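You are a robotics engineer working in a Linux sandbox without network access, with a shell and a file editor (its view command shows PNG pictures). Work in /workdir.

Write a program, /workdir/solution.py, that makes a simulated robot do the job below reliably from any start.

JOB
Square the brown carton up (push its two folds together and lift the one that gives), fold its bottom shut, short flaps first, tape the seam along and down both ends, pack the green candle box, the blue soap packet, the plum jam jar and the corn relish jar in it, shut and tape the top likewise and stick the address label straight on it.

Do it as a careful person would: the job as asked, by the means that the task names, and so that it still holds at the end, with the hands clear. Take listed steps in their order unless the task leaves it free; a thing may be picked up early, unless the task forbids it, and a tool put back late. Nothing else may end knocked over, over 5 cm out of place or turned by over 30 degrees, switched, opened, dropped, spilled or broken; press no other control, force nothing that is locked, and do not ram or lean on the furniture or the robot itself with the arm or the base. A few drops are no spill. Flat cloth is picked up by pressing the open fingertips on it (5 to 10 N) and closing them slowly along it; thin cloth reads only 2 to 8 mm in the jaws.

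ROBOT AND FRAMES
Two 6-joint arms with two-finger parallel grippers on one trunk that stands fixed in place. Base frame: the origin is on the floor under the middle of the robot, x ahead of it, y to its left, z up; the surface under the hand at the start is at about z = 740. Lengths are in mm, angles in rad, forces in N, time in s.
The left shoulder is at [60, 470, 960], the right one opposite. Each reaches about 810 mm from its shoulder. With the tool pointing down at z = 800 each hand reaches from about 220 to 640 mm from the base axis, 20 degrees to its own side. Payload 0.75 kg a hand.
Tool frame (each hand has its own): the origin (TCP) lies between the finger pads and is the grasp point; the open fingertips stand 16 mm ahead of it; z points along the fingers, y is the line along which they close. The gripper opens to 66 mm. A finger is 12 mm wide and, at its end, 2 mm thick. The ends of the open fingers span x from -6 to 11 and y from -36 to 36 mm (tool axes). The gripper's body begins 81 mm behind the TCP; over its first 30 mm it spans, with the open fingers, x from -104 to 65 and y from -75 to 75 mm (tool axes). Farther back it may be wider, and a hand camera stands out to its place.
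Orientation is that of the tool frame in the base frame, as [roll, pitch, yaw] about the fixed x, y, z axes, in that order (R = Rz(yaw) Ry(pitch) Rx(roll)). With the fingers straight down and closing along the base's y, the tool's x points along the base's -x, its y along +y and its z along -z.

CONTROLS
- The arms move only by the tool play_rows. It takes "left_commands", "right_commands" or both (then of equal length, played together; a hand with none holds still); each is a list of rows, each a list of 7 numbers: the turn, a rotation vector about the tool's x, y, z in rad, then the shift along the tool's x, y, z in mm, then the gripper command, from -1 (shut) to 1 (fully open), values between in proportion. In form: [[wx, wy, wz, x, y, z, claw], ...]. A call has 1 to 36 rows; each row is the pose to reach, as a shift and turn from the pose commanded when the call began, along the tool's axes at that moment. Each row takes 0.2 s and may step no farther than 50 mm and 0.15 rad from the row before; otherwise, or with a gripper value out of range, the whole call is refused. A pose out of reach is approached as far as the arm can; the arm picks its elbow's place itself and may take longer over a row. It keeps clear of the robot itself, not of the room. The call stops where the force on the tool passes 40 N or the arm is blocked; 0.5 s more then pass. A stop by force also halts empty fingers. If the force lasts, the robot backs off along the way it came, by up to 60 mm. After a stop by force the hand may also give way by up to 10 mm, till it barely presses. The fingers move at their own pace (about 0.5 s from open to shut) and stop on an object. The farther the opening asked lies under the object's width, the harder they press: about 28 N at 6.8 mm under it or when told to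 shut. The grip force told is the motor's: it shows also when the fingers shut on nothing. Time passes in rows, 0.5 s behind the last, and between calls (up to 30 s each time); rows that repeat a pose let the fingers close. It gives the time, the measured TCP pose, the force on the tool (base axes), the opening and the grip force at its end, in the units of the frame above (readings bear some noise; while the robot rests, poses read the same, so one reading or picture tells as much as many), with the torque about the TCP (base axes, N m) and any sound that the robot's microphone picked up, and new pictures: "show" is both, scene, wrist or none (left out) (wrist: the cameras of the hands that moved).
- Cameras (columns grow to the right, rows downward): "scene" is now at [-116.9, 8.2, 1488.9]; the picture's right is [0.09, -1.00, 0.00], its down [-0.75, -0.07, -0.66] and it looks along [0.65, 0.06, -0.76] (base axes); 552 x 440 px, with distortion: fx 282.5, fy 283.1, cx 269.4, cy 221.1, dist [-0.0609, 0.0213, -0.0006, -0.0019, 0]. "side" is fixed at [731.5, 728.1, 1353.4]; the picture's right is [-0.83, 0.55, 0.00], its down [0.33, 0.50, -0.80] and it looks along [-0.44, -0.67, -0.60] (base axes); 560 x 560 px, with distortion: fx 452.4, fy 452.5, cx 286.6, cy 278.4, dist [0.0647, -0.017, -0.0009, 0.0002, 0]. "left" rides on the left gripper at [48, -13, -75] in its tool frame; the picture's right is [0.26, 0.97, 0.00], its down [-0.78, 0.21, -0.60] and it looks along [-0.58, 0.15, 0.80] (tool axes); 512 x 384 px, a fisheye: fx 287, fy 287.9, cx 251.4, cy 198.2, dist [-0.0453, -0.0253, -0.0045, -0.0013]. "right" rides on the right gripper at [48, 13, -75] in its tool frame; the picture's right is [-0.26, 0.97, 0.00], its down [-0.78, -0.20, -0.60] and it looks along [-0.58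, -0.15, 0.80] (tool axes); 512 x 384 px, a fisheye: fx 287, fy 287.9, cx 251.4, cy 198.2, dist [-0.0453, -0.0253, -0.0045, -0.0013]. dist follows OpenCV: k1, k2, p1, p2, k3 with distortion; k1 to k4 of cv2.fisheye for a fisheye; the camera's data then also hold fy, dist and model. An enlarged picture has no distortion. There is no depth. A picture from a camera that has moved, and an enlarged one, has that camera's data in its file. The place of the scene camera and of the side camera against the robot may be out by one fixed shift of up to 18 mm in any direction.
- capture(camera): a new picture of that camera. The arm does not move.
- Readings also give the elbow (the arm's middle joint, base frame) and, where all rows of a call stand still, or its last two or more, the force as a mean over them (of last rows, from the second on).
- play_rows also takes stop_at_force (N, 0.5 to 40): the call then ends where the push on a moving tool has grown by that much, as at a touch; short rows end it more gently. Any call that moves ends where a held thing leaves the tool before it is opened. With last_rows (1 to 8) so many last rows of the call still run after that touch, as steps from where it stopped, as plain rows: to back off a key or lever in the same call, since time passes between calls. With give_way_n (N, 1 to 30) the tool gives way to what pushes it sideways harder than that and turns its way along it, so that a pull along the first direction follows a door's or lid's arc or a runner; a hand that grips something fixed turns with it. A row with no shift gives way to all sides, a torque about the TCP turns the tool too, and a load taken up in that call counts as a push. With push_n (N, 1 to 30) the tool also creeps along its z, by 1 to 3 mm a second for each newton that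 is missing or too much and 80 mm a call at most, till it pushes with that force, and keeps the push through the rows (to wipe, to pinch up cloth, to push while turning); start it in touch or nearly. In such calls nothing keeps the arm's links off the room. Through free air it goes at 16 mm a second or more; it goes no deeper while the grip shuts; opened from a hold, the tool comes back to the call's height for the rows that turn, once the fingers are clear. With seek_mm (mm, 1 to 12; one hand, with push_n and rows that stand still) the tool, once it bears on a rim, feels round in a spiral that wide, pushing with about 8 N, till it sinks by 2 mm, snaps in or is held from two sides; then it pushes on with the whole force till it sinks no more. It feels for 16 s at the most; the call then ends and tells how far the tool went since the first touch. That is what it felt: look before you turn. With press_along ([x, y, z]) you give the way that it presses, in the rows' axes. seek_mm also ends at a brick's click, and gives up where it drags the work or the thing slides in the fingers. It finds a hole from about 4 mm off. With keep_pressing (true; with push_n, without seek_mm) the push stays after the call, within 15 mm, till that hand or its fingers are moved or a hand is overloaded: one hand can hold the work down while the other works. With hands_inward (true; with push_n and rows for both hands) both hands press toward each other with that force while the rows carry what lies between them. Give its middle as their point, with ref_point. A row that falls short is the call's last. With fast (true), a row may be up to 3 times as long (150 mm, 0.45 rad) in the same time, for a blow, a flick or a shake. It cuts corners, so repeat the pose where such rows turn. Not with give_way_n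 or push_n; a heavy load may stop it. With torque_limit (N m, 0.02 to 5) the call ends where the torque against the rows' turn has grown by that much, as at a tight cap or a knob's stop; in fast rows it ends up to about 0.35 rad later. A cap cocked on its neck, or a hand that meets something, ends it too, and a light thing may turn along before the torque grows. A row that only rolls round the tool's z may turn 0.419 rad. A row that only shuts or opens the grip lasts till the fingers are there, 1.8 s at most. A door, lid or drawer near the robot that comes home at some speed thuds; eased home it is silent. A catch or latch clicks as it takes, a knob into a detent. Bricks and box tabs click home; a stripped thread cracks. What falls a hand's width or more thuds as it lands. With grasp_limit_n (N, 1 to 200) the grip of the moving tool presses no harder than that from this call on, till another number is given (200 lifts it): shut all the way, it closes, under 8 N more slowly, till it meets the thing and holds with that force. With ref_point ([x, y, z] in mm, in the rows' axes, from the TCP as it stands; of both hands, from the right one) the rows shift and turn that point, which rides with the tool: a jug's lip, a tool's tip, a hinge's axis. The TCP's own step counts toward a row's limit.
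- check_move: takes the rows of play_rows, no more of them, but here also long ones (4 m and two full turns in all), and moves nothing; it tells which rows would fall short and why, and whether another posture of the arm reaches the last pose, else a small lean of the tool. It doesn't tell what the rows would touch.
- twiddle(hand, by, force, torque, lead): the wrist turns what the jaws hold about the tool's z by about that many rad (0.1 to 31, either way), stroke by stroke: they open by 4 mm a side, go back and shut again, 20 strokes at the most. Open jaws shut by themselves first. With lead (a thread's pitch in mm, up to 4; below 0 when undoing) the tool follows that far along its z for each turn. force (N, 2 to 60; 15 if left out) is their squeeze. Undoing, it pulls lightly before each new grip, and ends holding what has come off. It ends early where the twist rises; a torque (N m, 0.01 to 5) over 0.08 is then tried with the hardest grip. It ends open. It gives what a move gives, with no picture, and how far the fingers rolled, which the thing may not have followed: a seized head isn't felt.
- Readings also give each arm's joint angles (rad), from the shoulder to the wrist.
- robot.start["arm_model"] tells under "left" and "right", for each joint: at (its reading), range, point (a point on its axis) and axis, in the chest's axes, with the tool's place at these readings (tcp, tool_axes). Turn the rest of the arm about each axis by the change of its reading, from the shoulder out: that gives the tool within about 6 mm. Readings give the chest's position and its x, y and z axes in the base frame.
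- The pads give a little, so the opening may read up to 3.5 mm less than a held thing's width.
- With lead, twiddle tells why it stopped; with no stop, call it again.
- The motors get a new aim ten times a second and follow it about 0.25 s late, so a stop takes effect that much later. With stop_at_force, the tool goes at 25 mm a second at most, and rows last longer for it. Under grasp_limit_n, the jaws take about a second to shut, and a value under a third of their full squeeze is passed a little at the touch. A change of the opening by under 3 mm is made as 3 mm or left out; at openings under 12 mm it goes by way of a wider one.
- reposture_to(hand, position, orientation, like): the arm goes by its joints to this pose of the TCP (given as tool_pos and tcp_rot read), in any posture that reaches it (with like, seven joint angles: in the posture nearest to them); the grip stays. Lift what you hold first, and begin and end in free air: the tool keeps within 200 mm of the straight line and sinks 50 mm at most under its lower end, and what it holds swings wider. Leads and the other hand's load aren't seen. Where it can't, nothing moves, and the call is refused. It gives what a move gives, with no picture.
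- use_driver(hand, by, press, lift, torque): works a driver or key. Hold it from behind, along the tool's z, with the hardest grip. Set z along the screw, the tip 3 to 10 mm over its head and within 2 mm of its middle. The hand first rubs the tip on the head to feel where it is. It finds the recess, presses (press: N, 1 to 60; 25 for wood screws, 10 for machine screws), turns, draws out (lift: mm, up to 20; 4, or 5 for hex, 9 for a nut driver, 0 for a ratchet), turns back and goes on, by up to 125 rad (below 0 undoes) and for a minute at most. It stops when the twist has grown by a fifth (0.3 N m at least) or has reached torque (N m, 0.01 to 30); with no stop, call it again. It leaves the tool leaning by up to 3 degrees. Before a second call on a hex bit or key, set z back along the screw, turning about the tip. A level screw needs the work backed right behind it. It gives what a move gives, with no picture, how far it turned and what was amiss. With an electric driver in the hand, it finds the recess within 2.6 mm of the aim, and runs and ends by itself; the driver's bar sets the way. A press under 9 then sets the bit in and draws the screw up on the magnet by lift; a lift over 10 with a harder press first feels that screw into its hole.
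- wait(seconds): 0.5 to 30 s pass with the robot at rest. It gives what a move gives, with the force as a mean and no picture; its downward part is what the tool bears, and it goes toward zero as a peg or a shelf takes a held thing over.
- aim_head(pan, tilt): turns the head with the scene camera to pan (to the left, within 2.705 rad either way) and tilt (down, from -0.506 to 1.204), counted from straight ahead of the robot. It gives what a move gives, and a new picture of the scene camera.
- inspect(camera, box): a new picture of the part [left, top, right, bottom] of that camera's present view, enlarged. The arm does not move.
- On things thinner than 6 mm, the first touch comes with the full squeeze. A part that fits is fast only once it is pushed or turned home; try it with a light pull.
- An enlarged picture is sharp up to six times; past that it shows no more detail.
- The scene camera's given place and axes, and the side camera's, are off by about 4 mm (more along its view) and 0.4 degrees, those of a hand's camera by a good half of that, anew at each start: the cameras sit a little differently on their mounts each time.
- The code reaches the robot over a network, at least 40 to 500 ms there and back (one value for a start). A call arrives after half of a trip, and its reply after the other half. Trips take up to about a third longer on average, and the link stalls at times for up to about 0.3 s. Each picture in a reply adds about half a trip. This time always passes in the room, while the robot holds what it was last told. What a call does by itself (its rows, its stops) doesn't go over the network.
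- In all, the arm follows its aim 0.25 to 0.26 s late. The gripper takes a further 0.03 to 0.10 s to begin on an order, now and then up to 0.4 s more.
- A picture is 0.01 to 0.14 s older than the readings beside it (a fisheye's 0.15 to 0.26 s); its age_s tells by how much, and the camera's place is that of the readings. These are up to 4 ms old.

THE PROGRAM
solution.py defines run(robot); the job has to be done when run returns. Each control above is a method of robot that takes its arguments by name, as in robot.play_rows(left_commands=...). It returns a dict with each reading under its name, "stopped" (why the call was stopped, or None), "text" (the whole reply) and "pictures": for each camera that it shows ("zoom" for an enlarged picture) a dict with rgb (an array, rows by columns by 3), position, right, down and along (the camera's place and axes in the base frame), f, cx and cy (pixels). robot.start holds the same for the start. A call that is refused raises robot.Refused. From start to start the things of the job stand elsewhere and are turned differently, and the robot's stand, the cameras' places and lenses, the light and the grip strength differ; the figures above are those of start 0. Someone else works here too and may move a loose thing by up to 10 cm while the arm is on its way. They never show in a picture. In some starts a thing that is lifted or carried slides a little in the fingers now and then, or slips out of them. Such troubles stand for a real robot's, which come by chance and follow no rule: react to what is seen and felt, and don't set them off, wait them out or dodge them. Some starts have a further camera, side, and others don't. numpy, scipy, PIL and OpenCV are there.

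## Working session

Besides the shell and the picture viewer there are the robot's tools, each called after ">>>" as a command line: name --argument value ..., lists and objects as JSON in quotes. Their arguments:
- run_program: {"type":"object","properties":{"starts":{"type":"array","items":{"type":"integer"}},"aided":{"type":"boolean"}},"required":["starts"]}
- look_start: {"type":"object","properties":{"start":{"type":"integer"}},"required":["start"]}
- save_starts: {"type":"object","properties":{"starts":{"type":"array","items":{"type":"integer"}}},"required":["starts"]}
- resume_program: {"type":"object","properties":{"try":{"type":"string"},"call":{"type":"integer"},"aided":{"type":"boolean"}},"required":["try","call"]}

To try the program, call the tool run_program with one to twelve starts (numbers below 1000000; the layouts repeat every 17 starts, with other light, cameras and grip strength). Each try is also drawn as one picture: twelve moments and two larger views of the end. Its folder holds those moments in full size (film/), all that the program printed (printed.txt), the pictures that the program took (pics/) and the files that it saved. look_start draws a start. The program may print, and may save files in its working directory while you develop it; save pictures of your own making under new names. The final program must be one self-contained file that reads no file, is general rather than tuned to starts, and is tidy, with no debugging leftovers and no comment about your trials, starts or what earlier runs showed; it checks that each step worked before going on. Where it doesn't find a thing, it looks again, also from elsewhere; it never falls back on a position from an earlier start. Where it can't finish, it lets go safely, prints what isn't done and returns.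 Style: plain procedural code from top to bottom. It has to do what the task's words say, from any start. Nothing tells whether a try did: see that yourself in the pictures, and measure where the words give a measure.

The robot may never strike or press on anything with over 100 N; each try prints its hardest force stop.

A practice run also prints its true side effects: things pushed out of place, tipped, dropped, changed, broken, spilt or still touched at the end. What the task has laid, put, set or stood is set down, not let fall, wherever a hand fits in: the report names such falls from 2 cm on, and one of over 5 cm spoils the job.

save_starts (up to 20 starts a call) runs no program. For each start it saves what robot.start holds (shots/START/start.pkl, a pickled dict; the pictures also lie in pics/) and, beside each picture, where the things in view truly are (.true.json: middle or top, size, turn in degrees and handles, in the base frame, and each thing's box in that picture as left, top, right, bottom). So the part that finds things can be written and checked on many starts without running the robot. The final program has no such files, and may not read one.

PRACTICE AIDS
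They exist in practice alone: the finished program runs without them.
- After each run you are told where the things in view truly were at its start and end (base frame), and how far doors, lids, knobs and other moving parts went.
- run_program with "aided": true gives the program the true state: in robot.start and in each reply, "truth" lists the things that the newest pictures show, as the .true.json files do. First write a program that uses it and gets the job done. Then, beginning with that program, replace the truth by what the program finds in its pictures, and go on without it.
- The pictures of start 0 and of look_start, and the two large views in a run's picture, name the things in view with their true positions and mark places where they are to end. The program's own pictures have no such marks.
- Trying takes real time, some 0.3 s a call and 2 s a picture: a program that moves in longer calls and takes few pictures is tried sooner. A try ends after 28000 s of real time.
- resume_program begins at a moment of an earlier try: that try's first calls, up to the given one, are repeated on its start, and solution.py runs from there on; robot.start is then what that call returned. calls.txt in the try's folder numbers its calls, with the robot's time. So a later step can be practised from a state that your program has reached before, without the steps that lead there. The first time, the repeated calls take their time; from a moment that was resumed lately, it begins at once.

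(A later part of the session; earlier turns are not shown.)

```bash
cd /workdir && cat work2.py work3.py work4.py
```

```text
# ------------------------------------------------------------------- taping
# Gun axes: x runs from the handle to the nose, y toward the roll, z up while it lies.

ROLLER = np.array([141, -50.5, 0])
GRIP = np.array([-55, -17, -4.0])
RAISINGS = [(swing, draw, cant) for cant in (0, 8) for swing in (35, 15) for draw in (0.7, 0.3)]
GUN_BALLS = np.array([(141, -50, -14, 14), (141, -50, 14, 14), (110, -35, 0, 30), (32, 8, 0, 58),
                      (-35, -15, -5, 26), (-90, -17, 0, 16), (-140, -17, 0, 16)], float)
GUN_HULL = np.array([centre + radius * heading(yaw) + z * Z for yaw in range(0, 360, 15)
                     for centre, radius, zs in ((ROLLER, 12, (-28, 26)), ([32, 8, 0], 54, (-24, 24))) for z in zs]
                    + [(-35, -35, -29), (-35, 10, -29)])


def gun_axes(yaw, dip, roll):
    return turn(Z, yaw) @ turn(Y, dip) @ turn(X, roll)


def gun_key(roller, G):
    """The key that brings the held gun's roller to a point and its axes to G."""
    offset, held = WORLD['hold']
    R = G @ held.T
    return roller - R @ offset, R, 0


def taping_key(a, b, c, dip):
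    return gun_key(at(a, b, c), gun_axes(yaw_of(-WORLD['box']['u']), dip, 90))


def raising_keys(swing, draw, cant):
    """The gun is too heavy to lift lying flat, so it is turned upright with its nose on the table."""
    centre, yaw = WORLD['things']['red tape gun']
    lying = gun_axes(yaw, 0, 0)
    keys = []
    for dip, roll, share in ((0, 0, 0), (10, 0, 0), (25, 10, 0), (40, 30, 0.15), (55, 50, 0.4), (70, 70, 0.7),
                             (80, 90, 1)):
        G = gun_axes(yaw - share * swing, dip, max(roll, cant * (1 + dip / 20) * (dip < 30)))
        nose = centre + lying @ (ROLLER + draw * (1 - cosd(dip)) * (GRIP - ROLLER))
        nose[2] = TABLE - ((GUN_HULL - ROLLER) @ G.T)[:, 2].min()
        keys.append(gun_key(nose, G))
    return keys + [shifted(keys[-1], 60 * Z), gun_key(nose + 180 * Z, gun_axes(yaw - 45, 82, 90))]


def take_gun():
    held = (turn(Y, 14) @ np.diag([1.0, -1, -1])).T
    WORLD['hold'] = held @ (ROLLER - GRIP), held

    def options():
        taping = [taping_key(0, 150, 60, 85), taping_key(-160, 0, 0, 92), taping_key(150, 0, -60, 20)]
        return [[shifted(up[0], 60 * Z, 54), shifted(up[0], 0, 54), *up, *taping]
                for up in (raising_keys(*way) for way in RAISINGS)]

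    keys = approach({'left': options}, look_at_gun, ('carton', 'arm', 'red tape gun'))['left']
    move('left', keys[1], step=15)
    jaws('left', 0)
    if not 15 < gap('left') < 28:
        raise Trouble('the handle is not between the fingers')
    ARM['left']['load'] = np.c_[(GUN_BALLS[:, :3] - GRIP) @ held.T, GUN_BALLS[:, 3]]
    WORLD['gun block'] = WORLD['blocks'].pop('red tape gun')
    move('left', *keys[3:9], step=15, bend=4.5)
    move('left', *keys[9:11], step=25, bend=4.5)
    note('gun up'); WORLD['held0'] = held


def roll(*places, step=8):
    keys = [taping_key(*place) for place in places]
    check('left', keys)
    LINK['heard'] = ''
    move('left', *keys, step=step, bend=4.5)
    log('   roller', where(pose('left')[0] + pose('left')[1] @ WORLD['hold'][0]), 'lag', [round(lag('left', d)) for d in (*box_axes(), Z)], gap('left'), LINK['heard'])


def aim_gun(*place):
    """Bring the roller to a place in free air, and put right how the gun is seen to hang there."""
    for _ in range(3):
        move('left', taping_key(*place), step=15, bend=4.5)
        settle('left')
        before = WORLD['hold']
        look_at_held_gun()
        if np.linalg.norm(WORLD['hold'][0] - before[0]) < 4 and angle_between(WORLD['hold'][1], before[1]) < 3:
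            return


def press_roller(place, direction, force, reach):
    """Step the roller along a direction in carton axes until it bears; return how far it went."""
    toward = np.c_[(*box_axes(), Z)] @ direction
    least = lag('left', toward)
    for way in range(4, reach, 4):
        roll((*place[:3] + way * direction, place[3]))
        least = min(least, lag('left', toward))
        if lag('left', toward) - least > force * give('left', toward) or (DRY and way > reach / 2):
            return way
    raise Trouble('the roller felt nothing')


def tape_seam():
    roll((40, 170, 50, 85), (-120, 120, 50, 90), (-165, 20, 25, 92), step=25)
    aim_gun(-165, 0, -20, 92)
    roll((-160, 0, -58, 92), (-146, 0, -56, 92))
    near = -146 + press_roller((-146, 0, -55, 92), X, 6, 50)
    see_roller(at(-120, 0, -20))
    roll((near, 0, -30, 92), step=5)
    roll((near, 0, -4, 92), step=5)
    roll((near - 8, 0, 12, 90), (-118, 0, 24, 86), step=5)
    aim_gun(-116, 0, 26, 84)
    top = 26 - press_roller((-116, 0, 26, 84), -Z, 9, 50)
    roll((-80, 0, top, 82))
    u, n = box_axes()
    ease('right')
    move('right', shifted(aim('right'), 35 * Z), shifted(aim('right'), 60 * Z - 150 * n), step=20)
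    roll((0, 0, top, 80))
    roll((118, 0, top, 78))
    look_at_carton()
    keys = approach({'right': lambda: [[tips_at(at(-165, 0, 20), R, OPEN), tips_at(at(-140, 0, -22), R, OPEN),
                                        tips_at(at(-122, 0, -22), R, OPEN)]
                                       for R in (slanting(0, lean, flip) for lean in (50, 40, 30) for flip in (-1, 1))]},
                    look_at_carton)['right']
    move('right', *keys[1:], step=10)
    roll((118, 0, 30, 70), (158, 0, 25, 45), step=12)
    aim_gun(155, 0, -6, 25)
    far = 146 - press_roller((146, 0, -6, 25), -X, 7, 50)
    roll((far, 0, -30, 25), step=5)
    roll((far, 0, -60, 25), step=5); see_roller()
    for dip in (40, 50, 58, 66):
        roll((far + 6, 0, -60, dip), step=5)
        if 'snap' in LINK['heard']:
            break
    roll((170, 0, -55, 60), (165, 30, 50, 70), step=15); see_roller(at(120, 0, -20))
    withdraw('right', 60)


def put_gun_back():
    way = RAISINGS[choose('left', [[aim('left'), *raising_keys(*way)[::-1]] for way in RAISINGS],
                          ('carton', 'arm', 'leaflet'), held=True)[0]]
    move('left', *raising_keys(*way)[:-3:-1], step=25, bend=4.5)
    settle('left')
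    look_at_held_gun()
    move('left', *raising_keys(*way)[-3::-1], step=12, bend=4.5)
    ARM['left']['load'] = None
    jaws('left', 54)
    nudge('left', 80 * Z)
    WORLD['blocks']['red tape gun'] = WORLD['gun block']
    look_at_gun()


# --------------------------------------------------- turning over and packing

FLOOR = 2 * CARD + TABLE - RIM['upright']
# Where each good goes: a, b, height over the floor, its tilt as it is let go, the hand's pitch.
PLACES = {'green candle box': (38, -56, 0, 20, 0), 'blue soap packet': (38, -55, 40, 16, 0),
          'plum jam jar': (68, 16, 0, 0, 12), 'corn relish jar': (0, 16, 0, 0, -15)}


def flipping_keys(hand, aside, yaw, way, lead, swing, flip):
    """Two fingertips on one long wall roll the carton over; shut tips (way=0) are its pivot.

    The tips hold on card only where they meet it nearly square.
    """
    start, first = WORLD['box']['middle'], yaw_of(WORLD['box']['u'])
    keys = []
    for share, angle, height in ((0, 0, 110), (0, 0, 145), (1, 0, 165), (1, 12, 175), (1, 28, 188), (1, 50, 190),
                                 (1, 70, 186), (1, 90, 178), (1, 110, 170), (1, 130, 163), (1, 150, 150),
                                 (1, 168, 128), (1, 183, 104), (1, 183, 72)):
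        out = heading(first + share * (yaw - first) + 90 * SIDE[hand])
        point = start + share * (WORLD['station'] + aside * Y - start) + (SHORT / 2 + 3) * out + height * Z
        roll = way * (angle + lead)
        along, slant = turn(out, roll) @ np.cross(out, Z), 12 * cosd(roll) + swing * sind(roll)
        keys.append(tips_at(point, axes(-turn(along, slant) @ out, flip * along), OPEN * abs(way)))
    return [shifted(keys[0], SIDE[hand] * out * box_axes()[1]) for out in (35, 8)] + keys


def turn_over():
    def options(hand, roller, *place):
        ways = [(way, lead, swing) for lead in (15, 32) for swing in (6, -6) for way in (1, -1)]
        return [flipping_keys(hand, *place, *way, flip) for way in (ways if hand == roller else [(0, 0, 0)])
                for flip in (1, -1)]

    plan = max([(roller, aside, yaw) for roller in HANDS for aside in (0, 50) for yaw in (34, 24, 12)],
               key=lambda plan: min(rate(h, options(h, *plan))[0] for h in HANDS))
    log('   option', plan)
    keys = approach({h: lambda h=h: options(h, *plan) for h in HANDS}, look_at_carton)
    n = box_axes()[1]
    inward = {h: -SIDE[h] * n for h in HANDS}
    play({h: k[1:2] for h, k in keys.items()}, step=15)
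    before = {h: lag(h, inward[h]) for h in HANDS}
    for _ in range(8):
        play({h: [shifted(aim(h), 4 * inward[h])] for h in HANDS})
        if sum(lag(h, inward[h]) - before[h] for h in HANDS) > 7 or DRY:
            break
    else:
        raise Trouble('the carton is not between the hands')
    fix = {h: n * ((pose(h)[0] - k[2][0]) @ n) for h, k in keys.items()}
    for h in HANDS:
        ARM[h]['force'] = 8 * inward[h]
    play({h: [shifted(k[2], fix[h])] * 2 for h, k in keys.items()})
    log(fix); note('clamped'); look_at_carton()
    for a, b in ((3, 4), (4, 10), (10, 16)):
        across = unit((keys['left'][b - 1][0] - keys['right'][b - 1][0]) * [1, 1, 0])
        for h in HANDS:
            inward[h] = -SIDE[h] * across
            ARM[h]['force'] = 8 * inward[h]
        play({h: [shifted(key, fix[h]) for key in k[a:b]] for h, k in keys.items()}, step=8, bend=5)
        note(f'key {b}'); zoom_on(WORLD['blocks']['carton'][0], 290); log(true_carton()[3], [ARM[h]['command'][0] - pose(h)[0] for h in HANDS])
    ease(*HANDS)
    play({h: [shifted(aim(h), -12 * inward[h]), shifted(aim(h), -45 * inward[h] + 30 * Z)] for h in HANDS}, step=8)
    set_box(state='upright', flaps_up=FLAP, wall=90, middle=WORLD['station'] + plan[1] * Y, u=heading(plan[2]))
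    look_at_carton()


def spreading_keys(side, swing, flip):
    """The shut fingers lay a long flap outward from inside; it springs half way back."""
    R = slanting(swing - 90 * side, 30, flip)
    keys = [tips_at(on_long_flap(side, 0, 62, fold) - side * box_axes()[1] * 9 * cosd(fold), R, 0)
            for fold in (22, 10, 0, -15, -30, -45, -60, -75, -82)]
    return [shifted(keys[0], 70 * Z), *keys, shifted(keys[-1], 110 * Z)]


def spread_flaps():
    keys = approach({h: lambda h=h: [spreading_keys(SIDE[h], swing, flip) for swing in (0, 25, -25) for flip in (1, -1)]
                     for h in HANDS}, look_at_carton, ('carton',))
    play({h: k[1:-1] for h, k in keys.items()}, step=9)
    note('spread'); look_at_carton()
    play({h: k[-1:] for h, k in keys.items()}, step=14)
    set_box(spread=50)
    look_at_carton()
    park('right')


def grip_on(name, yaw, pitch):
    """The key that has a good between the open jaws, with the camera's side toward yaw."""
    centre, height = WORLD['things'][name][0], GOODS[name][2]
    return tips_at(centre + (height / 2 - 11 - height / 5) * Z, leaning(heading(yaw), pitch), OPEN)


def grips_on(name, pitch):
    yaws = range(0, 360, 30) if 'jar' in name else WORLD['things'][name][1] + np.array([0, 180])
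    return [grip_on(name, yaw, pitch) for yaw in yaws]


def take(name, options):
    """Grip a good by the best of the lists of keys, whose second key is the grip."""
    keys = approach({'left': options}, lambda: look_at_good(name), ('arm', name))['left']
    move('left', keys[1], step=15)
    jaws('left', 0)
    if abs(gap('left') - GOODS[name][1]) > 7:
        jaws('left', OPEN)
        move('left', keys[0])
        raise Trouble(f'the {name} is not between the fingers')
    position, R, _ = keys[1]
    centre, half, turned = WORLD['blocks'].pop(name)
    ARM['left']['load'] = np.array([[*R.T @ (centre + s * (half[0] - half[1]) * turned[:, 0] - position),
                                     np.hypot(half[1], half[2])] for s in (1, -1)])
    return keys


def let_go(opening):
    ARM['left']['load'] = None
    jaws('left', opening)


def room_at(name, point, low_keys):
    """How far a good at this point is from the carton's station and from the left hand at these keys."""
    _, half, turned = WORLD['blocks'][name]
    balls = hand_balls(0)
    station = block(WORLD['station'] + 10 * Y, [LONG + 80, SHORT + 80, 400], turn(Z, STATION_YAW))
    return min(distance_to_block(point, station) - half[0],
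               *[(distance_to_block(p + balls[:, :3] @ R.T, (point, half, turned)) - balls[:, 3]).min()
                 for p, R, _ in low_keys])


def free_place(name, low_keys):
    """The nearest place out of the way to which a good can be slid in a straight line."""
    start, radius = WORLD['things'][name][0], np.hypot(*GOODS[name][:2]) / 2 - 8 * ('jar' in name)
    front = min(WORLD['things'][good][0][0] for good in GOODS) - 5

    def cost(place):
        line = np.linspace(start, place, 10)
        room = np.min([distance_to_block(line, other) - radius for key, other in WORLD['blocks'].items()
                       if key != name], 0)
        reach = np.linalg.norm((place - shoulder('left'))[:2])
        return (np.linalg.norm(place - start) + 15 * max(0, 30 - room_at(name, place, low_keys))
                + 8 * max(0, 40 - room[-1])
                + 100 * max(0, min(10, room[0]) - room.min(), front - place[0], 170 - reach, reach - 540))

    return min([start + distance * heading(yaw) for distance in range(30, 240, 20) for yaw in range(-15, 196, 15)],
               key=cost)


def clear_goods():
    """Slide those goods aside that stand where the carton is made up."""
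    low_keys = [*fold_path('left', [2], fold_ways()['left'])[1:3],
                *[flipping_keys('left', 15, yaw, 0, 0, 0, 1)[-1] for yaw in (24, 34)]]
    for name in sorted(GOODS, key=lambda name: -WORLD['things'][name][0][1]):
        if room_at(name, WORLD['things'][name][0], low_keys) > 8:
            continue
        LINK['dry width'] = GOODS[name][1]
        place = free_place(name, low_keys)

        def options():
            way = place - WORLD['things'][name][0]
            return [[shifted(k, 70 * Z), k, shifted(k, 7 * Z, 0), shifted(k, way + 7 * Z, 0), shifted(k, way, 0)]
                    for pitch in (0, 12, -12) for k in grips_on(name, pitch)]

        log('   option: slide', name, WORLD['things'][name][0][:2], place[:2], [round(room_at(name, p, low_keys)) for p in (WORLD['things'][name][0], place)])
        size, R = 2 * WORLD['blocks'][name][1], WORLD['blocks'][name][2]
        move('left', *take(name, options)[2:], step=12)
        let_go(OPEN)
        LINK['dry width'] = 0
        WORLD['things'][name], WORLD['blocks'][name] = (place, WORLD['things'][name][1]), block(place, size, R)
        nudge('left', 80 * Z)


def packing_keys(name, offset):
    """Boxes go in tilted, so that the hand keeps off the back flap."""
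    a, b, c, tilt, pitch = PLACES[name]
    u = WORLD['box']['u']
    keys = []
    for inward, up, least in ((1, 185, 20), (1, 110, 10), (0.5, 50, 0), (0.3, 6, 0), (0, 0, 0)):
        R = turn(u, -max(tilt, least)) @ leaning(u, pitch)
        rise = GOODS[name][2] / 2 * cosd(tilt) + GOODS[name][1] / 2 * sind(tilt) + 4
        keys.append((at(a, b + inward * 1.6 * tilt, FLOOR + c + rise + up) + R @ offset, R, 0))
    return keys


def pack(name):
    LINK['dry width'] = GOODS[name][1]
    keys = take(name, lambda: [[shifted(k, 70 * Z), k, shifted(k, 110 * Z, 0)]
                               for k in grips_on(name, PLACES[name][4])])
    note('gripped')
    offset = keys[1][1].T @ (keys[1][0] - WORLD['things'][name][0])
    move('left', keys[2], step=20)
    keys = approach({'left': lambda: [packing_keys(name, offset)]}, look_at_carton)['left']
    move('left', *keys[1:3], step=16)
    settle('left')
    move('left', *keys[3:], step=7)
    note('placed'); zoom_on(at(0, 0, 0), 200)
    let_go(min(OPEN, GOODS[name][1] + 14))
    LINK['dry width'] = 0
    withdraw('left', 35, step=10)
    move('left', *[shifted(k, 0, aim('left')[2]) for k in keys[1::-1]], step=20)
    see_goods()


def pack_all():
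    for name in PLACES:
        pack(name)


# ------------------------------------------------------ the top and the label

LABEL_PLACE = -43.0  # across the carton


def far_flap_keys(azimuth, lean, flip):
    """The shut left fingers fold the far flap and hold it on their own side of the seam."""
    R = slanting(azimuth, lean, flip)
    keys = [tips_at(on_short_flap(1, b, r, fold), R, 0)
            for fold, b, r in ((0, 0, 66), (25, 0, 62), (45, 5, 58), (70, 18, 56), (90, 28, 55), (102, 28, 55))]
    return [shifted(keys[0], 25 * box_axes()[0] + 8 * Z), *keys, shifted(keys[-1], 110 * Z + 10 * box_axes()[1])]


def shut_top():
    """The goods lie under the far flap, so that one is held until the back flap covers it."""
    keys = approach({'left': lambda: [far_flap_keys(azimuth, lean, flip) for azimuth in (215, 235)
                                      for lean in (35, 28) for flip in (1, -1)],
                     'right': lambda: [creasing_keys(-1, 0, 170, roll, flip)
                                       for roll in (0, 10, -10, -20) for flip in (1, -1)]}, look_at_carton)
    half = len(keys['right']) // 2 + 1
    play({h: k[1:7] for h, k in keys.items()}, step=6)
    note('short flaps'); look_at_carton()
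    move('right', *keys['right'][7:half], step=6)
    move('right', *keys['right'][half:], step=10)
    back = approach({'right': lambda: back_flap_options(-45)}, look_at_carton, ('carton',))['right']
    move('right', *back[1:-5], step=7)
    note('back flap'); look_at_carton()
    move('left', keys['left'][-1], step=15)
    front = approach({'left': lambda: front_flap_options(-45)}, look_at_carton)['left']
    move('left', *front[1:], step=7)
    hold_seam(back[-5:])


def label_key(centre, yaw, slant, flip, tilt, opening):
    """The key that has the flat label by the right corner of its free end."""
    right, ahead = heading(yaw), heading(yaw + 90)
    R = axes((ahead * sind(slant) - right * cosd(slant)) * cosd(tilt) - Z * sind(tilt), flip * Z)
    return tips_at(centre - 43 * ahead + 16 * right, R, opening)


def labelling_keys(slant, flip):
    centre, yaw = WORLD['things']['address label']
    pinch, ahead = label_key(centre, yaw, slant, flip, 10, 30), heading(yaw + 90)
    there = label_key(at(0, LABEL_PLACE, 0), yaw_of(WORLD['box']['u']) - 90, slant, flip, 4, 0)
    return [shifted(pinch, -45 * pinch[1][:, 2] - 15 * ahead), pinch, shifted(pinch, 10 * Z - 10 * ahead, 0),
            shifted(pinch, 40 * Z - 20 * ahead, 0), shifted(pinch, 130 * Z - 20 * ahead, 0),
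            shifted(there, 110 * Z), shifted(there, 75 * Z), shifted(there, 10 * Z)]


def pressing_options(places, opening):
    return [[shifted(key, up * Z) for key in (tips_at(at(*place), R, opening) for place in places) for up in (25, 0, 25)]
            for R in (slanting(-90, lean, flip) for lean in (15, 25, 35) for flip in (1, -1))]


def stick_label():
    park('left')
    keys = approach({'right': lambda: [labelling_keys(slant, flip) for slant in (25, 10, 40) for flip in (1, -1)]},
                    look_at_label, ('carton', 'arm', 'feeder'))['right']
    move('right', keys[1], step=10)
    settle('right'); see_label('at')
    jaws('right', 0); note('shut')
    move('right', *keys[2:5], step=10)
    move('right', *keys[5:7], step=16)
    settle('right'); see_label('over')
    u = WORLD['box']['u']
    for up in (55, 40, 25, 10):
        move('right', shifted(keys[7], (up - 10) * Z + up**2 / 170 * u), step=6); see_label(f'up {up}')
    press = approach({'left': lambda: pressing_options([(a, LABEL_PLACE + b, 0) for a, b in ((28, 10), (-28, 10), (-28, -20), (28, -20))], 27)}, look_at_carton, ('carton',))['left']
    move('left', press[1], step=8)
    bear('left', 7); see_label('held')
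    move('right', shifted(aim('right'), 8 * Z, 16), shifted(aim('right'), 8 * Z, 16))
    withdraw('right', 60, step=8); see_label('gone')
    park('right')
    for i in range(2, len(press) - 1, 3):
        ease('left')
        move('left', *press[i:i + 3], step=10)
        bear('left', 8)
    ease('left')
    move('left', shifted(aim('left'), 80 * Z))
    park('left'); zoom_on(at(0, 0, 0), 170); see_label('end')
```

```bash
cd /workdir && cat sight.py look1.py; cat tmp/S.py; cat tmp/ev.py; cat dry.py
```

```text
# ------------------------------------------------------------------- seeing
# A thing is modelled as convex parts, each an array of corners, and its outline is fitted to
# an evidence map: 1 where a picture has the thing's colour, -1 where not, 0 where it may be hidden.

def project(picture, points):
    d = (points - picture['position']) @ picture['axes']
    return picture['middle'] + picture['f'] * d[..., :2] / np.maximum(d[..., 2:], 20)


def on_plane(picture, pixels, height):
    flat = (np.asarray(pixels, float) - picture['middle']) / picture['f']
    rays = flat @ picture['axes'][:, :2].T + picture['axes'][:, 2]
    return picture['position'] + rays * (height - picture['position'][2]) / rays[..., 2:]


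def develop(raw):
    """Free a picture of distortion and split it into redness, yellowness and brightness."""
    rgb, f, middle = np.asarray(raw['rgb']), raw['f'], np.array([raw['cx'], raw['cy']])
    if raw.get('model') == 'fisheye':
        lens = np.array([[f, 0, middle[0]], [0, raw['fy'], middle[1]], [0, 0, 1.0]])
        f, middle = 260.0, np.array([340.0, 240.0])
        plain = np.array([[f, 0, middle[0]], [0, f, middle[1]], [0, 0, 1.0]])
        rgb = cv2.fisheye.undistortImage(rgb, lens, np.array(raw['dist'], float), None, plain, (680, 480))
    red, green, blue = cv2.split(np.log(cv2.GaussianBlur(rgb.astype(np.float32), (0, 0), 0.8) + 4))
    return {'position': np.array(raw['position'], float), 'f': f, 'middle': middle,
            'axes': np.c_[raw['right'], raw['down'], raw['along']], 'rgb': rgb,
            'red': red - green, 'yellow': green - blue, 'light': np.maximum(np.maximum(red, green), blue)}


def ramp(value, zero, one):
    return np.clip((value - zero) / (one - zero), 0, 1)


def evidence(picture, likeness):
    """What is dark or colourful, and unlike the thing, may be in front of it."""
    red, yellow, light = picture['red'], picture['yellow'], np.exp(picture['light'])
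    hidden = (light < np.where(yellow < 0.13, 95, 56)) | (abs(red - 0.18) > 0.24) | (yellow > 0.58)
    hidden = cv2.morphologyEx((hidden & (likeness < 0.5)).astype(np.uint8), cv2.MORPH_OPEN, np.ones((5, 5)))
    return ((2 * likeness - 1) * (1 - cv2.dilate(hidden, np.ones((5, 5))))).astype(np.float32)


def sample(image, pixels):
    return cv2.remap(image, pixels.astype(np.float32), None, cv2.INTER_LINEAR)


def outline(picture, parts):
    """Points on the parts' joint outline, as weights on their corners, and its outward normals."""
    hulls, first = [], 0
    for part in parts:
        hulls.append(first + cv2.convexHull(project(picture, part).astype(np.float32), returnPoints=False)[:, 0])
        first += len(part)
    corners = np.vstack(parts)
    pixels = project(picture, corners)
    start, end = np.concatenate(hulls), np.concatenate([np.roll(h, -1) for h in hulls])
    along = pixels[end] - pixels[start]
    length = np.linalg.norm(along, axis=1) + 1e-6
    total = np.cumsum(np.minimum(length, 600))
    marks = np.arange(2, total[-1], 4)
    edge = np.searchsorted(total, marks)
    share = ((total[edge] - marks) / np.minimum(length, 600)[edge])[:, None]
    weights = np.eye(first)[start[edge]] * share + np.eye(first)[end[edge]] * (1 - share)
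    normals = (along[:, ::-1] * [1, -1] / length[:, None])[edge]
    beside = project(picture, weights @ corners)[:, None] + normals[:, None] * [[2.5], [5], [8]]
    outer = sample(1 - silhouette(picture, parts), beside).min(1) > 0.9
    return weights[outer], normals[outer]


def find_edges(signs, pixels, normals, reach):
    """How far along each normal the thing's edge lies, and how clear it is."""
    offsets = np.arange(-reach - 4, reach + 4.1, 0.5)
    sums = np.cumsum(sample(signs, pixels[:, None] + normals[:, None] * offsets[:, None]), 1)
    inside, outside = (sums[:, 8:-8] - sums[:, :-16]) / 8, (sums[:, 16:] - sums[:, 8:-8]) / 8
    clear = np.minimum(inside, -outside)
    best = np.argmax((inside - outside) * (clear > 0.25) - 0.3 * abs(offsets[8:-8]) / reach, 1)
    return offsets[8:-8][best] - 0.25, ramp(clear[np.arange(len(best)), best], 0.25, 0.6)


def fit(picture, signs, model, guess, spread, reaches=(24, 16, 10, 6, 4, 4)):
    """Fit model(x) to the evidence, with x about guess give or take spread.

    Returns x, its inverse covariance and the share of the outline in view that lies on an edge.
    """
    guess, spread = np.array(guess, float), np.array(spread, float)
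    x, certainty, match = guess, np.eye(len(guess)), 0
    for reach in reaches:
        weights, normals = outline(picture, model(x))
        if len(weights) < 8:
            return guess, np.diag(spread**-2), 0
        pixels, *moved = (project(picture, weights @ np.vstack(model(x + d)))
                          for d in (0, *np.diag(spread / 100)))
        slopes = 100 * np.sum((moved - pixels) * normals, -1).T
        miss, clear = find_edges(signs, pixels, normals, reach)
        step = np.zeros(len(x))
        for width in (reach / 2, reach / 3, reach / 5, reach / 5):
            trust = clear / (1 + ((miss - slopes @ step) / width)**2)**2 / 6
            certainty = slopes.T * trust @ slopes + np.eye(len(x))
            step = np.linalg.solve(certainty, slopes.T * trust @ miss + (guess - x) / spread)
        x = x + step * spread
        in_view = abs(sample(signs, pixels[:, None] + normals[:, None] * [[-3], [3]])).min(1) > 0
        match = np.sum(in_view * clear * (abs(miss - slopes @ step) < 2.5)) / (in_view.sum() + 8)
    return x, certainty / np.outer(spread, spread), match


def silhouette(picture, parts, scale=1.0):
    image = np.zeros([int(n * scale) for n in picture['red'].shape], np.float32)
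    for part in parts:
        pixels = np.round(((project(picture, part) + 0.5) * scale - 0.5) * 8).astype(np.int32)
        cv2.fillConvexPoly(image, cv2.convexHull(pixels), 1, shift=3)
    return image


def locate(picture, signs, model, guesses, spread, reach):
    """Slide each guess over the table by up to reach, then fit the best ones; x begins with the place.

    Returns x and the share of the outline that matches.
    """
    small = cv2.resize(signs, [n // 4 for n in signs.shape[::-1]], interpolation=cv2.INTER_AREA)

    def slide(x, reach):
        parts = model(x)
        centre = np.vstack(parts).mean(0)
        pad = int(min(80, reach * picture['f'] / np.linalg.norm(centre - picture['position']) / 4))
        shape = silhouette(picture, parts, 0.25)
        scores = cv2.matchTemplate(np.pad(small, pad), 1.6 * shape - 0.6 * cv2.dilate(shape, np.ones((5, 5))),
                                   cv2.TM_CCORR)
        _, score, _, best = cv2.minMaxLoc(scores)
        shift = on_plane(picture, project(picture, centre) + 4 * (np.array(best) - pad), centre[2]) - centre
        return score, np.r_[x[:2] + shift[:2], x[2:]]

    slid = sorted((slide(np.array(x, float), reach) for x in guesses), key=lambda s: -s[0])
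    fits = [fit(picture, signs, model, slide(x, reach / 4)[1], spread, (16, 10, 6, 4, 4)) for _, x in slid[:3]]
    x, _, match = max(fits, key=lambda f: slide(f[0], 0)[0] * (3 + f[2]))
    return x, match


# ------------------------------------------------------ what things look like

CUBE = np.array([(i, j, k) for i in (0, 1) for j in (0, 1) for k in (0, 1)], float)


def carton_parts(state, x):
    """x: middle, yaw, the walls' angle, then the folds of the upper and of the lower flaps.

    The flaps are counted front, far, back, near.
    """
    u, wall = heading(x[3]), x[4]
    if state == 'lying':
        frame, height = np.c_[u, -Z, np.cross(Z, u)], CARD + SHORT / 2 * sind(wall)
    else:
        frame, height = np.c_[u, np.cross(Z, u), Z], RIM[state] - TABLE - HIGH / 2
    corners = [LONG / 2 * i * X + SHORT / 2 * j * heading(wall) for i, j in ((-1, 1), (1, 1), (1, -1), (-1, -1))]
    parts = []
    for i, corner in enumerate(corners):
        side = corners[(i + 1) % 4] - corner
        along = unit(side)
        out, inset, crease = np.array([-along[1], along[0], 0]), 1 + 3 * (i % 2), HIGH / 2 + 1 - 4 * (i % 2)
        parts.append(corner - crease * Z + CUBE @ [side, CARD * out, 2 * crease * Z])
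        for up, fold in ((Z, x[5 + i]), (-Z, x[9 + i])):
            flap, face = up * cosd(fold) - out * sind(fold), out * cosd(fold) + up * sind(fold)
            parts.append(corner + inset * along + crease * up + CARD / 2 * (out - face)
                         + CUBE @ [side - 2 * inset * along, CARD * face, FLAP * flap])
    return list(np.array(parts) @ frame.T + x[:3] + height * Z)


def slab(low, high):
    return low + CUBE * np.subtract(high, low)


def drum(x, y, radius, low, high):
    return np.array([(x + radius * cosd(a), y + radius * sind(a), z) for a in range(0, 360, 15) for z in (low, high)])


def like_card(p):
    """Card is redder than the table; by how much depends on the light."""
    red = p['red'][(abs(p['yellow'] - 0.33) < 0.17) & (abs(p['red'] - 0.22) < 0.19) & (p['light'] > 4)]
    table, card = 0.13, 0.28
    for _ in range(4):
        table, card = (np.median(np.append(red[abs(red - c) < 0.06], c)) for c in (table, card))
    step = max(card - table, 0.09)
    return ramp(p['red'], table + 0.2 * step, table + 0.8 * step) * (p['red'] < card + 0.14) * (p['yellow'] < 0.6)


def like_red(p):
    return ramp(p['red'] - p['yellow'] / 2, 0.3, 0.55)


def like_tape(p):
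    return np.minimum(ramp(p['yellow'], 0.45, 0.7), ramp(p['red'], 0.25, 0.42))


def like_paper(p):
    white = np.minimum(ramp(p['yellow'], 0.2, 0.11), ramp(p['light'], np.log(55), np.log(105)))
    return cv2.morphologyEx(white, cv2.MORPH_CLOSE, np.ones((7, 7)))


# For each thing: its parts about its middle, the middle's height, and how like it a pixel is.
LOOKS = {
    'red tape gun': ([slab((-153, -28, -17), (-30, -6, 13)), drum(32, 8, 54, -24, 24), drum(141, -50.5, 12, -24, 16)],
                     29, lambda p: np.maximum(like_red(p), like_tape(p))),
    'address label': ([slab((-38, -57, 0), (38, 57, 0.3))], 75, like_paper),
    'green candle box': ([slab((-50, -20, -20), (50, 20, 20))], 20,
                         lambda p: np.minimum(ramp(p['red'], 0.05, -0.2), ramp(p['yellow'], -0.2, -0.05))),
    'blue soap packet': ([slab((-35, -22.5, -15), (35, 22.5, 15))], 15,
                         lambda p: np.minimum(ramp(p['red'], 0.05, -0.2), ramp(p['yellow'], 0.05, -0.15))),
    'plum jam jar': ([drum(0, 0, 25, 23, 33.5), drum(0, 0, 24.5, -29, 20)], 33.5,
                     lambda p: ramp(p['red'] - p['yellow'] / 2, 0.14, 0.36)),
    'corn relish jar': ([drum(0, 0, 25, 23, 33.5), drum(0, 0, 24.5, -29, 20)], 33.5,
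                        lambda p: np.minimum(ramp(p['yellow'] - p['red'], 0.14, 0.3), ramp(abs(p['red'] - 0.18), 0.28, 0.18))),
}


def thing_parts(name, x):
    """x: the middle's place on the table and the yaw."""
    return [part @ about_z(np.radians(x[2])).T + [x[0], x[1], TABLE + LOOKS[name][1]] for part in LOOKS[name][0]]


# ------------------------------------------------------------------ looking

ERRORS = {'left': np.zeros(12), 'right': np.zeros(12), 'scene': np.zeros(6)}


def spin(degrees):
    return Rotation.from_rotvec(np.radians(degrees)).as_matrix()


def moved(picture, pivot, change):
    """The picture with its camera shifted by change[:3] and turned about a pivot by change[3:]."""
    R = spin(change[3:])
    return {**picture, 'position': pivot + change[:3] + R @ (picture['position'] - pivot),
            'axes': R @ picture['axes']}


def influences(hand, q):
    """How a hand's camera shifts and turns for a degree of each joint, and for errors of its mount."""
    position, R = forward(hand, q)
    columns = [10 * np.r_[p - position, np.degrees(rotvec(M @ R.T))]
               for p, M in (forward(hand, q + d) for d in np.radians(np.eye(6) / 10))]
    return np.c_[np.array(columns).T, np.kron(np.eye(2), R)]


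def glance(hand):
    reply = LINK['robot'].capture(camera=hand)
    return moved(develop(reply['pictures'][hand]), reading(hand)[0], influences(hand, joints(hand)) @ ERRORS[hand])


def zoom(point, half):
    """An enlarged picture from the head, half mm to either side of a point."""
    view = WORLD['view']
    size = np.array(view['red'].shape[::-1])
    reach = half * view['f'] / ((point - view['position']) @ view['axes'][:, 2]) * size / size[0]
    centre = np.clip(project(view, point), reach, size - 1 - reach)
    reply = LINK['robot'].inspect(camera='scene', box=[int(v) for v in (*centre - reach, *centre + reach)])
    picture = develop(reply['pictures']['zoom'])
    return moved(picture, picture['position'], ERRORS['scene'])


def viewing_postures(hand, count):
    """Postures as unlike as may be, from which a hand's camera sees the flat carton."""
    rng, found = np.random.default_rng(1), []
    mount, view = np.array([48, -13 * SIDE[hand], -75]), axes([-0.58, 0.15 * SIDE[hand], 0.8], Y)
    for _ in range(600):
        ray = unit([*rng.normal(0, 0.4, 2), -1])
        R = axes(ray, rng.normal(size=3)) @ view.T
        position = WORLD['box']['middle'] - 330 * ray - R @ mount
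        found += [q for q in postures(hand, position, R)
                  if position[0] > 250 and joint_margin(q) > 0.3 and q[4] > 0.4 and abs(q[3]) < 1.7 and q[2] > 0.7]
    found = np.array(found)
    room = clearance(hand, found, OPEN, ('arm',))
    found = found[room >= min(50, np.median(room))]
    picked = [found[0]]
    while len(picked) < count:
        picked.append(found[np.argmax(np.min([np.linalg.norm((found - q) / found.std(0), axis=1) for q in picked], 0))])
    return sorted(picked, key=lambda q: q[5])


def camera_error(picture, pivot, parts):
    """How the camera would have to be moved to see the carton where it was thought to be."""
    return fit(picture, evidence(picture, like_card(picture)),
               lambda x: list((np.array(parts) - pivot - x[:3]) @ spin(x[3:]) + pivot),
               np.zeros(6), [40, 40, 40, 6, 6, 6], (40, 30, 20, 12, 8, 5, 4, 4))


def solve_errors(views):
    """Put the cameras' errors down to the joints' offsets, the mounts and the carton's own place."""
    columns = {'left': slice(0, 12), 'right': slice(12, 24), 'scene': slice(24, 30)}
    spread = np.array([0.7, 0.2, 0.2, 2, 2, 2, 2, 2, 2, 0.3, 0.3, 0.3] * 2 + [10, 10, 10, 0.3, 0.3, 0.3, 50, 50, 5])
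    normal, right = np.diag(spread**-2), np.zeros(33)
    for camera, pivot, influence, error, certainty in views:
        slopes = np.zeros((6, 33))
        slopes[:, columns[camera]] = influence
        slopes[:, 30:] = -np.c_[np.eye(6)[:, :2], np.r_[np.radians(np.cross(Z, pivot - WORLD['box']['middle'])), Z]]
        normal += slopes.T @ certainty @ slopes
        right += slopes.T @ certainty @ error
    errors = np.linalg.solve(normal, right)
    return {camera: errors[part] for camera, part in columns.items()}


def calibrate():
    """Each hand's camera and the head look at the flat carton, so that all three agree on places."""
    middle, parts = WORLD['box']['middle'], carton_parts('lying', carton_guess())
    views = []
    for hand in HANDS:
        for q in viewing_postures(hand, 5):
            travel(hand, q, OPEN)
            error, certainty, match = camera_error(glance(hand), reading(hand)[0], parts)
            log('   view', hand, error, round(match, 2))
            if match > 0.6:
                views.append((hand, reading(hand)[0], influences(hand, joints(hand)), error, certainty))
        park(hand)
    picture = look_at_carton()
    if np.linalg.norm(WORLD['box']['middle'] - middle) > 4 or min(sum(v[0] == h for v in views) for h in HANDS) < 3:
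        raise Trouble('the cameras do not agree on the carton')
    views.append(('scene', picture['position'], np.eye(6), *camera_error(picture, picture['position'], parts)[:2]))
    ERRORS.update(solve_errors(views))
    for hand in HANDS:
        offset = ARM[hand]['offset'] = np.radians(ERRORS[hand][:6])
        q = ARM[hand]['q'] + offset
        ARM[hand].update(q=q, target=ARM[hand]['target'] + offset, aim=(*forward(hand, q), OPEN))


def carton_guess(yaw=0, wall=0):
    box = WORLD['box']
    return np.r_[box['middle'], yaw_of(box['u']) + yaw, box['wall'] + wall, box['folds'],
                 [90 * (box['state'] == 'upright')] * 4]


def find_carton(picture, yaws, walls, reach):
    state, flat = WORLD['box']['state'], WORLD['box']['wall'] < 5 and walls == (0,)
    upper, lower = {'lying': (1, 1), 'standing': (10, 4), 'upright': (12, 0.1)}[state]
    spread = [30, 30, 0.1 if state == 'lying' else 1, 10, 0.1 if flat else 1 if state == 'upright' else 10,
              *[upper] * 4, *[lower] * 4]
    return locate(picture, evidence(picture, like_card(picture)), lambda x: carton_parts(state, x),
                  [carton_guess(yaw, wall) for yaw in yaws for wall in walls], spread, reach)


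def look_at_carton(yaws=(0, -12, 12), walls=(0,), reach=130):
    for half in (290, 380, 480):
        picture = zoom(WORLD['blocks']['carton'][0], half)
        x, match = find_carton(picture, yaws, walls, reach)
        saw_carton(x, match)
        if match > 0.55:
            set_box(middle=x[:2], u=heading(x[3]), wall=x[4], folds=x[5:9])
            return picture
        yaws, reach = range(-48, 49, 12), reach + 60
    raise Trouble('the carton is not to be seen')


def find(picture, name, place, yaws, reach):
    likeness = LOOKS[name][2](picture)
    signs = 2 * likeness - 1 if name == 'address label' else evidence(picture, likeness)
    if 'jar' in name and 'red tape gun' in WORLD['things']:
        centre, yaw = WORLD['things']['red tape gun']
        signs = np.minimum(signs, 1 - silhouette(picture, thing_parts('red tape gun', [*centre[:2], yaw])))
    return locate(picture, signs, lambda x: thing_parts(name, x), [(*place[:2], yaw) for yaw in yaws],
                  [30, 30, 0.1 if 'jar' in name else 15], reach)
"""loads the program's namespace for offline work"""
import sys,glob,json,pickle,numpy as np,cv2; sys.path.insert(0,'/workdir')
np.set_printoptions(precision=1,suppress=True,linewidth=200)
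for _f in ['core.py','model.py','sight.py']+sorted(glob.glob('/workdir/look?.py')): exec(compile(open(_f).read(),_f,'exec'))
from vis import load
def draw(pic,parts,im=None,col=(0,255,0)):
    im=pic['rgb'][...,::-1].copy() if im is None else im
    w,n=outline(pic,parts)
    for p in project(pic,w@np.vstack(parts)): cv2.circle(im,tuple(np.round(p*8).astype(int)),6,col,-1,cv2.LINE_AA,3)
    return im
def sheet(ims,cols,w,h,f='/workdir/tmp/m.png'):
    ims=[cv2.resize(i,(w,h),interpolation=cv2.INTER_AREA) for i in ims]; ims+=[ims[0]*0]*(-len(ims)%cols)
    cv2.imwrite(f,np.vstack([np.hstack(ims[i:i+cols]) for i in range(0,len(ims),cols)]))
def unpickle(f):
    f=open(f,'rb')
    while True:
        try: yield pickle.load(f)
        except EOFError: return
"""ev.py RUNDIR... : carton fits on the saved zooms (prior = the program's box, folds from truth + noise)"""
exec(open('tmp/S.py').read()); import time
sys.path.insert(0,'tmp'); from pic import files
def log(*a): pass
def tc(T,state):
    t=T['brown carton']; ws=[abs(k-T['brown carton '+w+' wall']['now']) for w,k in (('left',0),('right',0),('back',180)) if 'brown carton '+w+' wall' in T]
    wall=ws[0] if ws else 2.2 if state=='lying' else 90; u=-heading(t['yaw']); c=np.array(t['centre'])
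    if state=='lying': m=c-85*cosd(wall)*u
    elif state=='standing': m=c-86.7*(u*cosd(wall)+np.cross(Z,u)*sind(wall))
    else: u=-u; m=c-86.7*np.cross(Z,u)
    end,order=('top',('front','right','back','left')) if state=='upright' else ('bottom',('front','left','back','right'))
    return m,u,wall,[T.get(f'brown carton {o} {end} flap',{}).get('now',np.nan) for o in order]
ims=[]; rng=np.random.default_rng(0); WORLD['blocks']={}; fix=None; folds=np.zeros(4)
for d in sys.argv[1:]:
    run,st=d.split('/')[-1].split('_start')
    for call,stage,truth,js,box in unpickle(d+'/truth.pkl'):
        f=files(run,st,[call])[0]; T={t['name']:t for t in truth}
        if 'zoom' not in f or not box or 'brown carton' not in T: continue
        pic=develop(load(f))
        if pic['position'][0]>0: continue
        WORLD['box']={}; set_box(**box); c=project(pic,WORLD['blocks']['carton'][0]); half=276*np.linalg.norm(WORLD['blocks']['carton'][0]-pic['position'])/pic['f']
        if abs(c-[276,220]).max()>30 or half<260: continue
        m,u,wall,fo=tc(T,box['state']); folds=np.where(np.isnan(fo),folds,fo)
        if fix is None:
            x,H,_=camera_error(pic,pic['position'],carton_parts('lying',np.r_[m[:2],TABLE,yaw_of(u),2.2,np.zeros(8)])); fix=np.linalg.solve(H+np.diag(np.array([10,10,10,.3,.3,.3])**-2),H@x); print('fix',fix)
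        pic=moved(pic,pic['position'],fix); WORLD['box']['folds']=folds+rng.normal(0,6,4)*(box['state']!='lying'); WORLD['box']['wall']=max(2.2,box['wall'])
        t0=time.time(); x,match=find_carton(pic,(0,-12,12),(0,) if box['wall']<5 else (0,-15,15),130); e=np.r_[x[:2]-m[:2],wrap(x[3]-yaw_of(u)),x[4]-wall]
        bad=abs(e).max()>3.5 or match<0.7
        print(run,call,stage[:12],e,(x[5:9]-fo).round(),round(match,2),'BAD'*int(bad))
        if bad: im=draw(pic,carton_parts(box['state'],x)); cv2.putText(im,f'{run} {call}',(5,25),0,.8,(0,255,255)); ims.append(im)
print(time.time()-t0)
if ims: sheet(ims[:12],4,345,275)
"""Kinematics-only stand-in: dry.py [-v] START... (all stages)"""
import sys,pickle,json,glob,time,numpy as np
from scipy.spatial.transform import Rotation as Rot
import core as K, mk
class Fake:
    class Refused(Exception): pass
    def __init__(s,n):
        s.start=pickle.load(open(f'shots/{n}/start.pkl','rb')); T={}
        for f in glob.glob(f'shots/{n}/pics/*.true.json'):
            for t in json.load(open(f))['things']: T[t['name']]=t
        if 'red tape gun' not in T:
            c,y={4:((480,370),-82),9:((640,330),-82),13:((610,450),-82),14:((560,390),-60),16:((570,470),-82)}[n]
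            T['red tape gun']={'name':'red tape gun','centre':[*c,769],'size':[307,125,58],'yaw':y}
        s.start['truth']=list(T.values()); s.r=dict(s.start); s.calls=0; s.pics=0
        s.cmd={h:(np.array(s.r[h+'_tool_pos']),Rot.from_euler('xyz',s.r[h+'_tcp_rot']).as_matrix()) for h in K.HANDS}
        s.q={h:np.delete(np.array(s.r[h+'_joint angles']),2) for h in K.HANDS}; s.qc={h:s.q[h].copy() for h in K.HANDS}
    def out(s,dt=0.1):
        s.calls+=1; s.r=dict(s.r); s.r['time']=round(s.r['time']+dt,1); s.r['stopped']=None; s.r['text']=''; return s.r
    def play_rows(s,**kw):
        r=s.out(0)
        for h in K.HANDS:
            rows=kw.get(h+'_commands')
            if not rows: continue
            assert len(rows)<=36
            p0,R0=s.cmd[h]
            for row in rows:
                p=p0+R0@row[3:6]; R=R0@Rot.from_rotvec(row[:3]).as_matrix(); q=K.inverse(h,p,R,s.qc[h])
                if q is None: print('DRY: out of reach',s.M['LINK']['stage'],h,p); continue
                if np.abs(q-s.qc[h]).max()>0.7: print('DRY: jump',s.M['LINK']['stage'],h,p,(q-s.qc[h]).round(2).tolist())
                s.qc[h]=q; w,sag=K.softness(q); s.q[h]=np.clip(s.q[h],q+sag-w,q+sag+w)
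            s.cmd[h]=(p,R); pm,Rm=K.forward(h,s.q[h])
            r[h+'_tool_pos']=pm.tolist(); r[h+'_tcp_rot']=Rot.from_matrix(Rm).as_euler('xyz').tolist()
            r[h+'_joint angles']=np.insert(s.q[h],2,0).tolist(); r[h+'_finger_gap']=max(33*(1+rows[-1][6]),s.width()); n=len(rows)
        r['time']=round(r['time']+0.2*n+0.6,1)
        return r
    def width(s): return s.M.get('DRY_WIDTH',{}).get(s.M['LINK'].get('stage','').split('(')[0],2.5) if not s.M['LINK'].get('dry width') else s.M['LINK']['dry width']
    def wait(s,seconds): return s.out(seconds)
    def capture(s,camera): return s.out()
    def inspect(s,camera,box): return s.out()
    def aim_head(s,pan,tilt): return s.out()
def one(n):
    import io,contextlib
    buf=io.StringIO()
    with contextlib.redirect_stdout(buf):
        t=time.time(); R=Fake(n); M={'DRY':True,'VERBOSE':'-v' in sys.argv,'TRUE_LEAFLET':'-l' in sys.argv}; exec(compile(mk.source(f'\nSTAGES={mk.ALL!r}\n'),'sol','exec'),M); R.M=M
        def feel(ds,reach,**kw): M['play']({h:[M['shifted'](M['aim'](h),(18 if h=='right' else 10)*d)] for h,d in ds.items()})
        M['feel']=feel; M['squeeze']=lambda:24; M['span']=lambda c=iter(range(0,-1000,-10)):next(c); M['bear']=lambda *a:None; M['run'](R)
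    return f"--- {n}: {R.calls} calls {R.r['time']} s, cpu {time.time()-t:.0f} "+' '.join(f'{k}({v})' for k,v in M['LINK'].get('warn',{}).items() if v)+"\n"+buf.getvalue()
if __name__=='__main__':
    from multiprocessing import Pool
    starts=[int(a) for a in sys.argv[1:] if a[0]!='-'] or range(17)
    with Pool(2) as P:
        for s in P.imap(one,starts): print(s,end='')
```

```bash
cd /workdir && nproc && cat tmp/pic.py tmp/lg.sh tmp/mont.py vis.py; ls runs | tail -22; ls runs/080_start*/pics | head -30; cat stages.txt | tr '\n' ' '
```

```text
2
"""pic.py RUN START COLS SCALE call... : montage of the zooms taken at those calls"""
import sys,glob; sys.path.insert(0,'/workdir/tmp'); from mont import mont
def files(run,start,calls):
    d=glob.glob(f'/workdir/runs/{int(run):03d}_start{start}')[0]; L=[l.split() for l in open(d+'/calls.txt')]
    cs=[int(l[0]) for l in L if l[3] in('inspect','capture','aim_head')]; fs=[f for f in sorted(glob.glob(d+'/pics/*.png')) if '/000_' not in f]
    m=dict(zip(cs[::-1],fs[::-1])); return [m[min(m,key=lambda k:abs(k-int(c)))] for c in calls]
if __name__=='__main__': mont(files(sys.argv[1],sys.argv[2],sys.argv[5:]),int(sys.argv[3]),'/workdir/tmp/m.png',float(sys.argv[4]))
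#!/bin/bash
# lg.sh RUN START [FROM_STAGE] [WIDTH]
f=$(ls -d /workdir/runs/$(printf %03d $1)_start$2*|head -1)/log.txt
sed -n "/===== ${3:-survey}/,\$p" $f | grep -v option | sed 's/np.float64//g; s/array//g; s/  */ /g; s/\[ /[/g; s/ [a-z][a-z]f=-\?0\b//g; s/z=\[740.0, 74[34].0\]//' | cut -c1-${4:-170}
import sys
from PIL import Image, ImageDraw
def mont(files,cols,out='tmp/m.png',scale=1.0,label=True):
    ims=[Image.open(f).convert('RGB') for f in files]
    if scale!=1: ims=[i.resize((int(i.width*scale),int(i.height*scale)),Image.LANCZOS) for i in ims]
    W=max(i.width for i in ims);H=max(i.height for i in ims)
    rows=(len(ims)+cols-1)//cols
    M=Image.new('RGB',(W*cols,H*rows))
    for k,(im,f) in enumerate(zip(ims,files)):
        if label: ImageDraw.Draw(im).text((3,3),f.split('/')[-1],fill=(255,255,0))
        M.paste(im,((k%cols)*W,(k//cols)*H))
    M.save(out)
if __name__=='__main__':
    mont(sys.argv[3:],int(sys.argv[1]),scale=float(sys.argv[2]))
import numpy as np, cv2, json
from PIL import Image
def load(f):
    j=json.load(open(f.replace('.png','.json'))); j={k:(np.array(v) if isinstance(v,list) else v) for k,v in j.items()}
    j['rgb']=np.array(Image.open(f).convert('RGB')); return j
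def project(pic,P):
    d=np.asarray(P,float)-pic['position']; x,y,z=d@pic['right'],d@pic['down'],d@pic['along']
    k=pic.get('dist'); fy=pic.get('fy',pic['f'])
    if pic.get('model')=='fisheye':
        r=np.hypot(x,y)+1e-9; t=np.arctan2(r,z); s=t*(1+k[0]*t**2+k[1]*t**4+k[2]*t**6+k[3]*t**8)/r; a,b=x*s,y*s
    else:
        z=np.maximum(z,1e-3); a,b=x/z,y/z
        if k is not None:
            r=a*a+b*b; s=1+k[0]*r+k[1]*r*r+k[4]*r**3
            a,b=a*s+2*k[2]*a*b+k[3]*(r+2*a*a),b*s+k[2]*(r+2*b*b)+2*k[3]*a*b
    return np.stack([pic['cx']+pic['f']*a,pic['cy']+fy*b],-1)
def ortho(pic,O,ex,ey,xs,ys):
    P=O+xs[None,:,None]*ex+ys[:,None,None]*ey; u=project(pic,P).astype(np.float32)
    return cv2.remap(pic['rgb'],u[...,0],u[...,1],cv2.INTER_CUBIC)
def grid(im,xs,ys,step=20):
    im=im.copy()
    for v in range(int(np.ceil(xs.min()/step))*step,int(xs.max())+1,step):
        i=int(np.argmin(abs(xs-v))); im[::3,i]=(0,255,255); cv2.putText(im,str(v),(i+2,10),0,0.35,(0,0,255))
    for v in range(int(np.ceil(ys.min()/step))*step,int(ys.max())+1,step):
        i=int(np.argmin(abs(ys-v))); im[i,::3]=(0,255,255); cv2.putText(im,str(v),(2,i-2),0,0.35,(0,0,255))
    return im
068_start1
068_start11
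068_start3
069_start1
069_start7
070_start1
070_start5
070_start7
071_start5
072_start5
073_start5
074_start5
075_start5
076_start5
077_start0
077_start1
077_start7
078_start0
078_start1
079_start1
080_start1
080_start3
runs/080_start1/pics:
000_left.json
000_left.png
000_right.json
000_right.png
000_scene.json
000_scene.png
000_side.json
000_side.png
004_scene.json
004_scene.png
005_zoom.json
005_zoom.png
006_zoom.json
006_zoom.png
007_zoom.json
007_zoom.png
010_left.json
010_left.png
013_left.json
013_left.png
015_left.json
015_left.png
018_left.json
018_left.png
021_left.json
021_left.png
025_left.json
025_left.png
028_left.json
survey clear_goods free_carton square_up stand_up fold_bottom_short_flaps turn_for_taping fold_long_flaps take_gun tape_seam put_gun_back turn_over turn_for_taping() spread_flaps pack_all shut_top take_gun() tape_seam() put_gun_back() stick_label 
```

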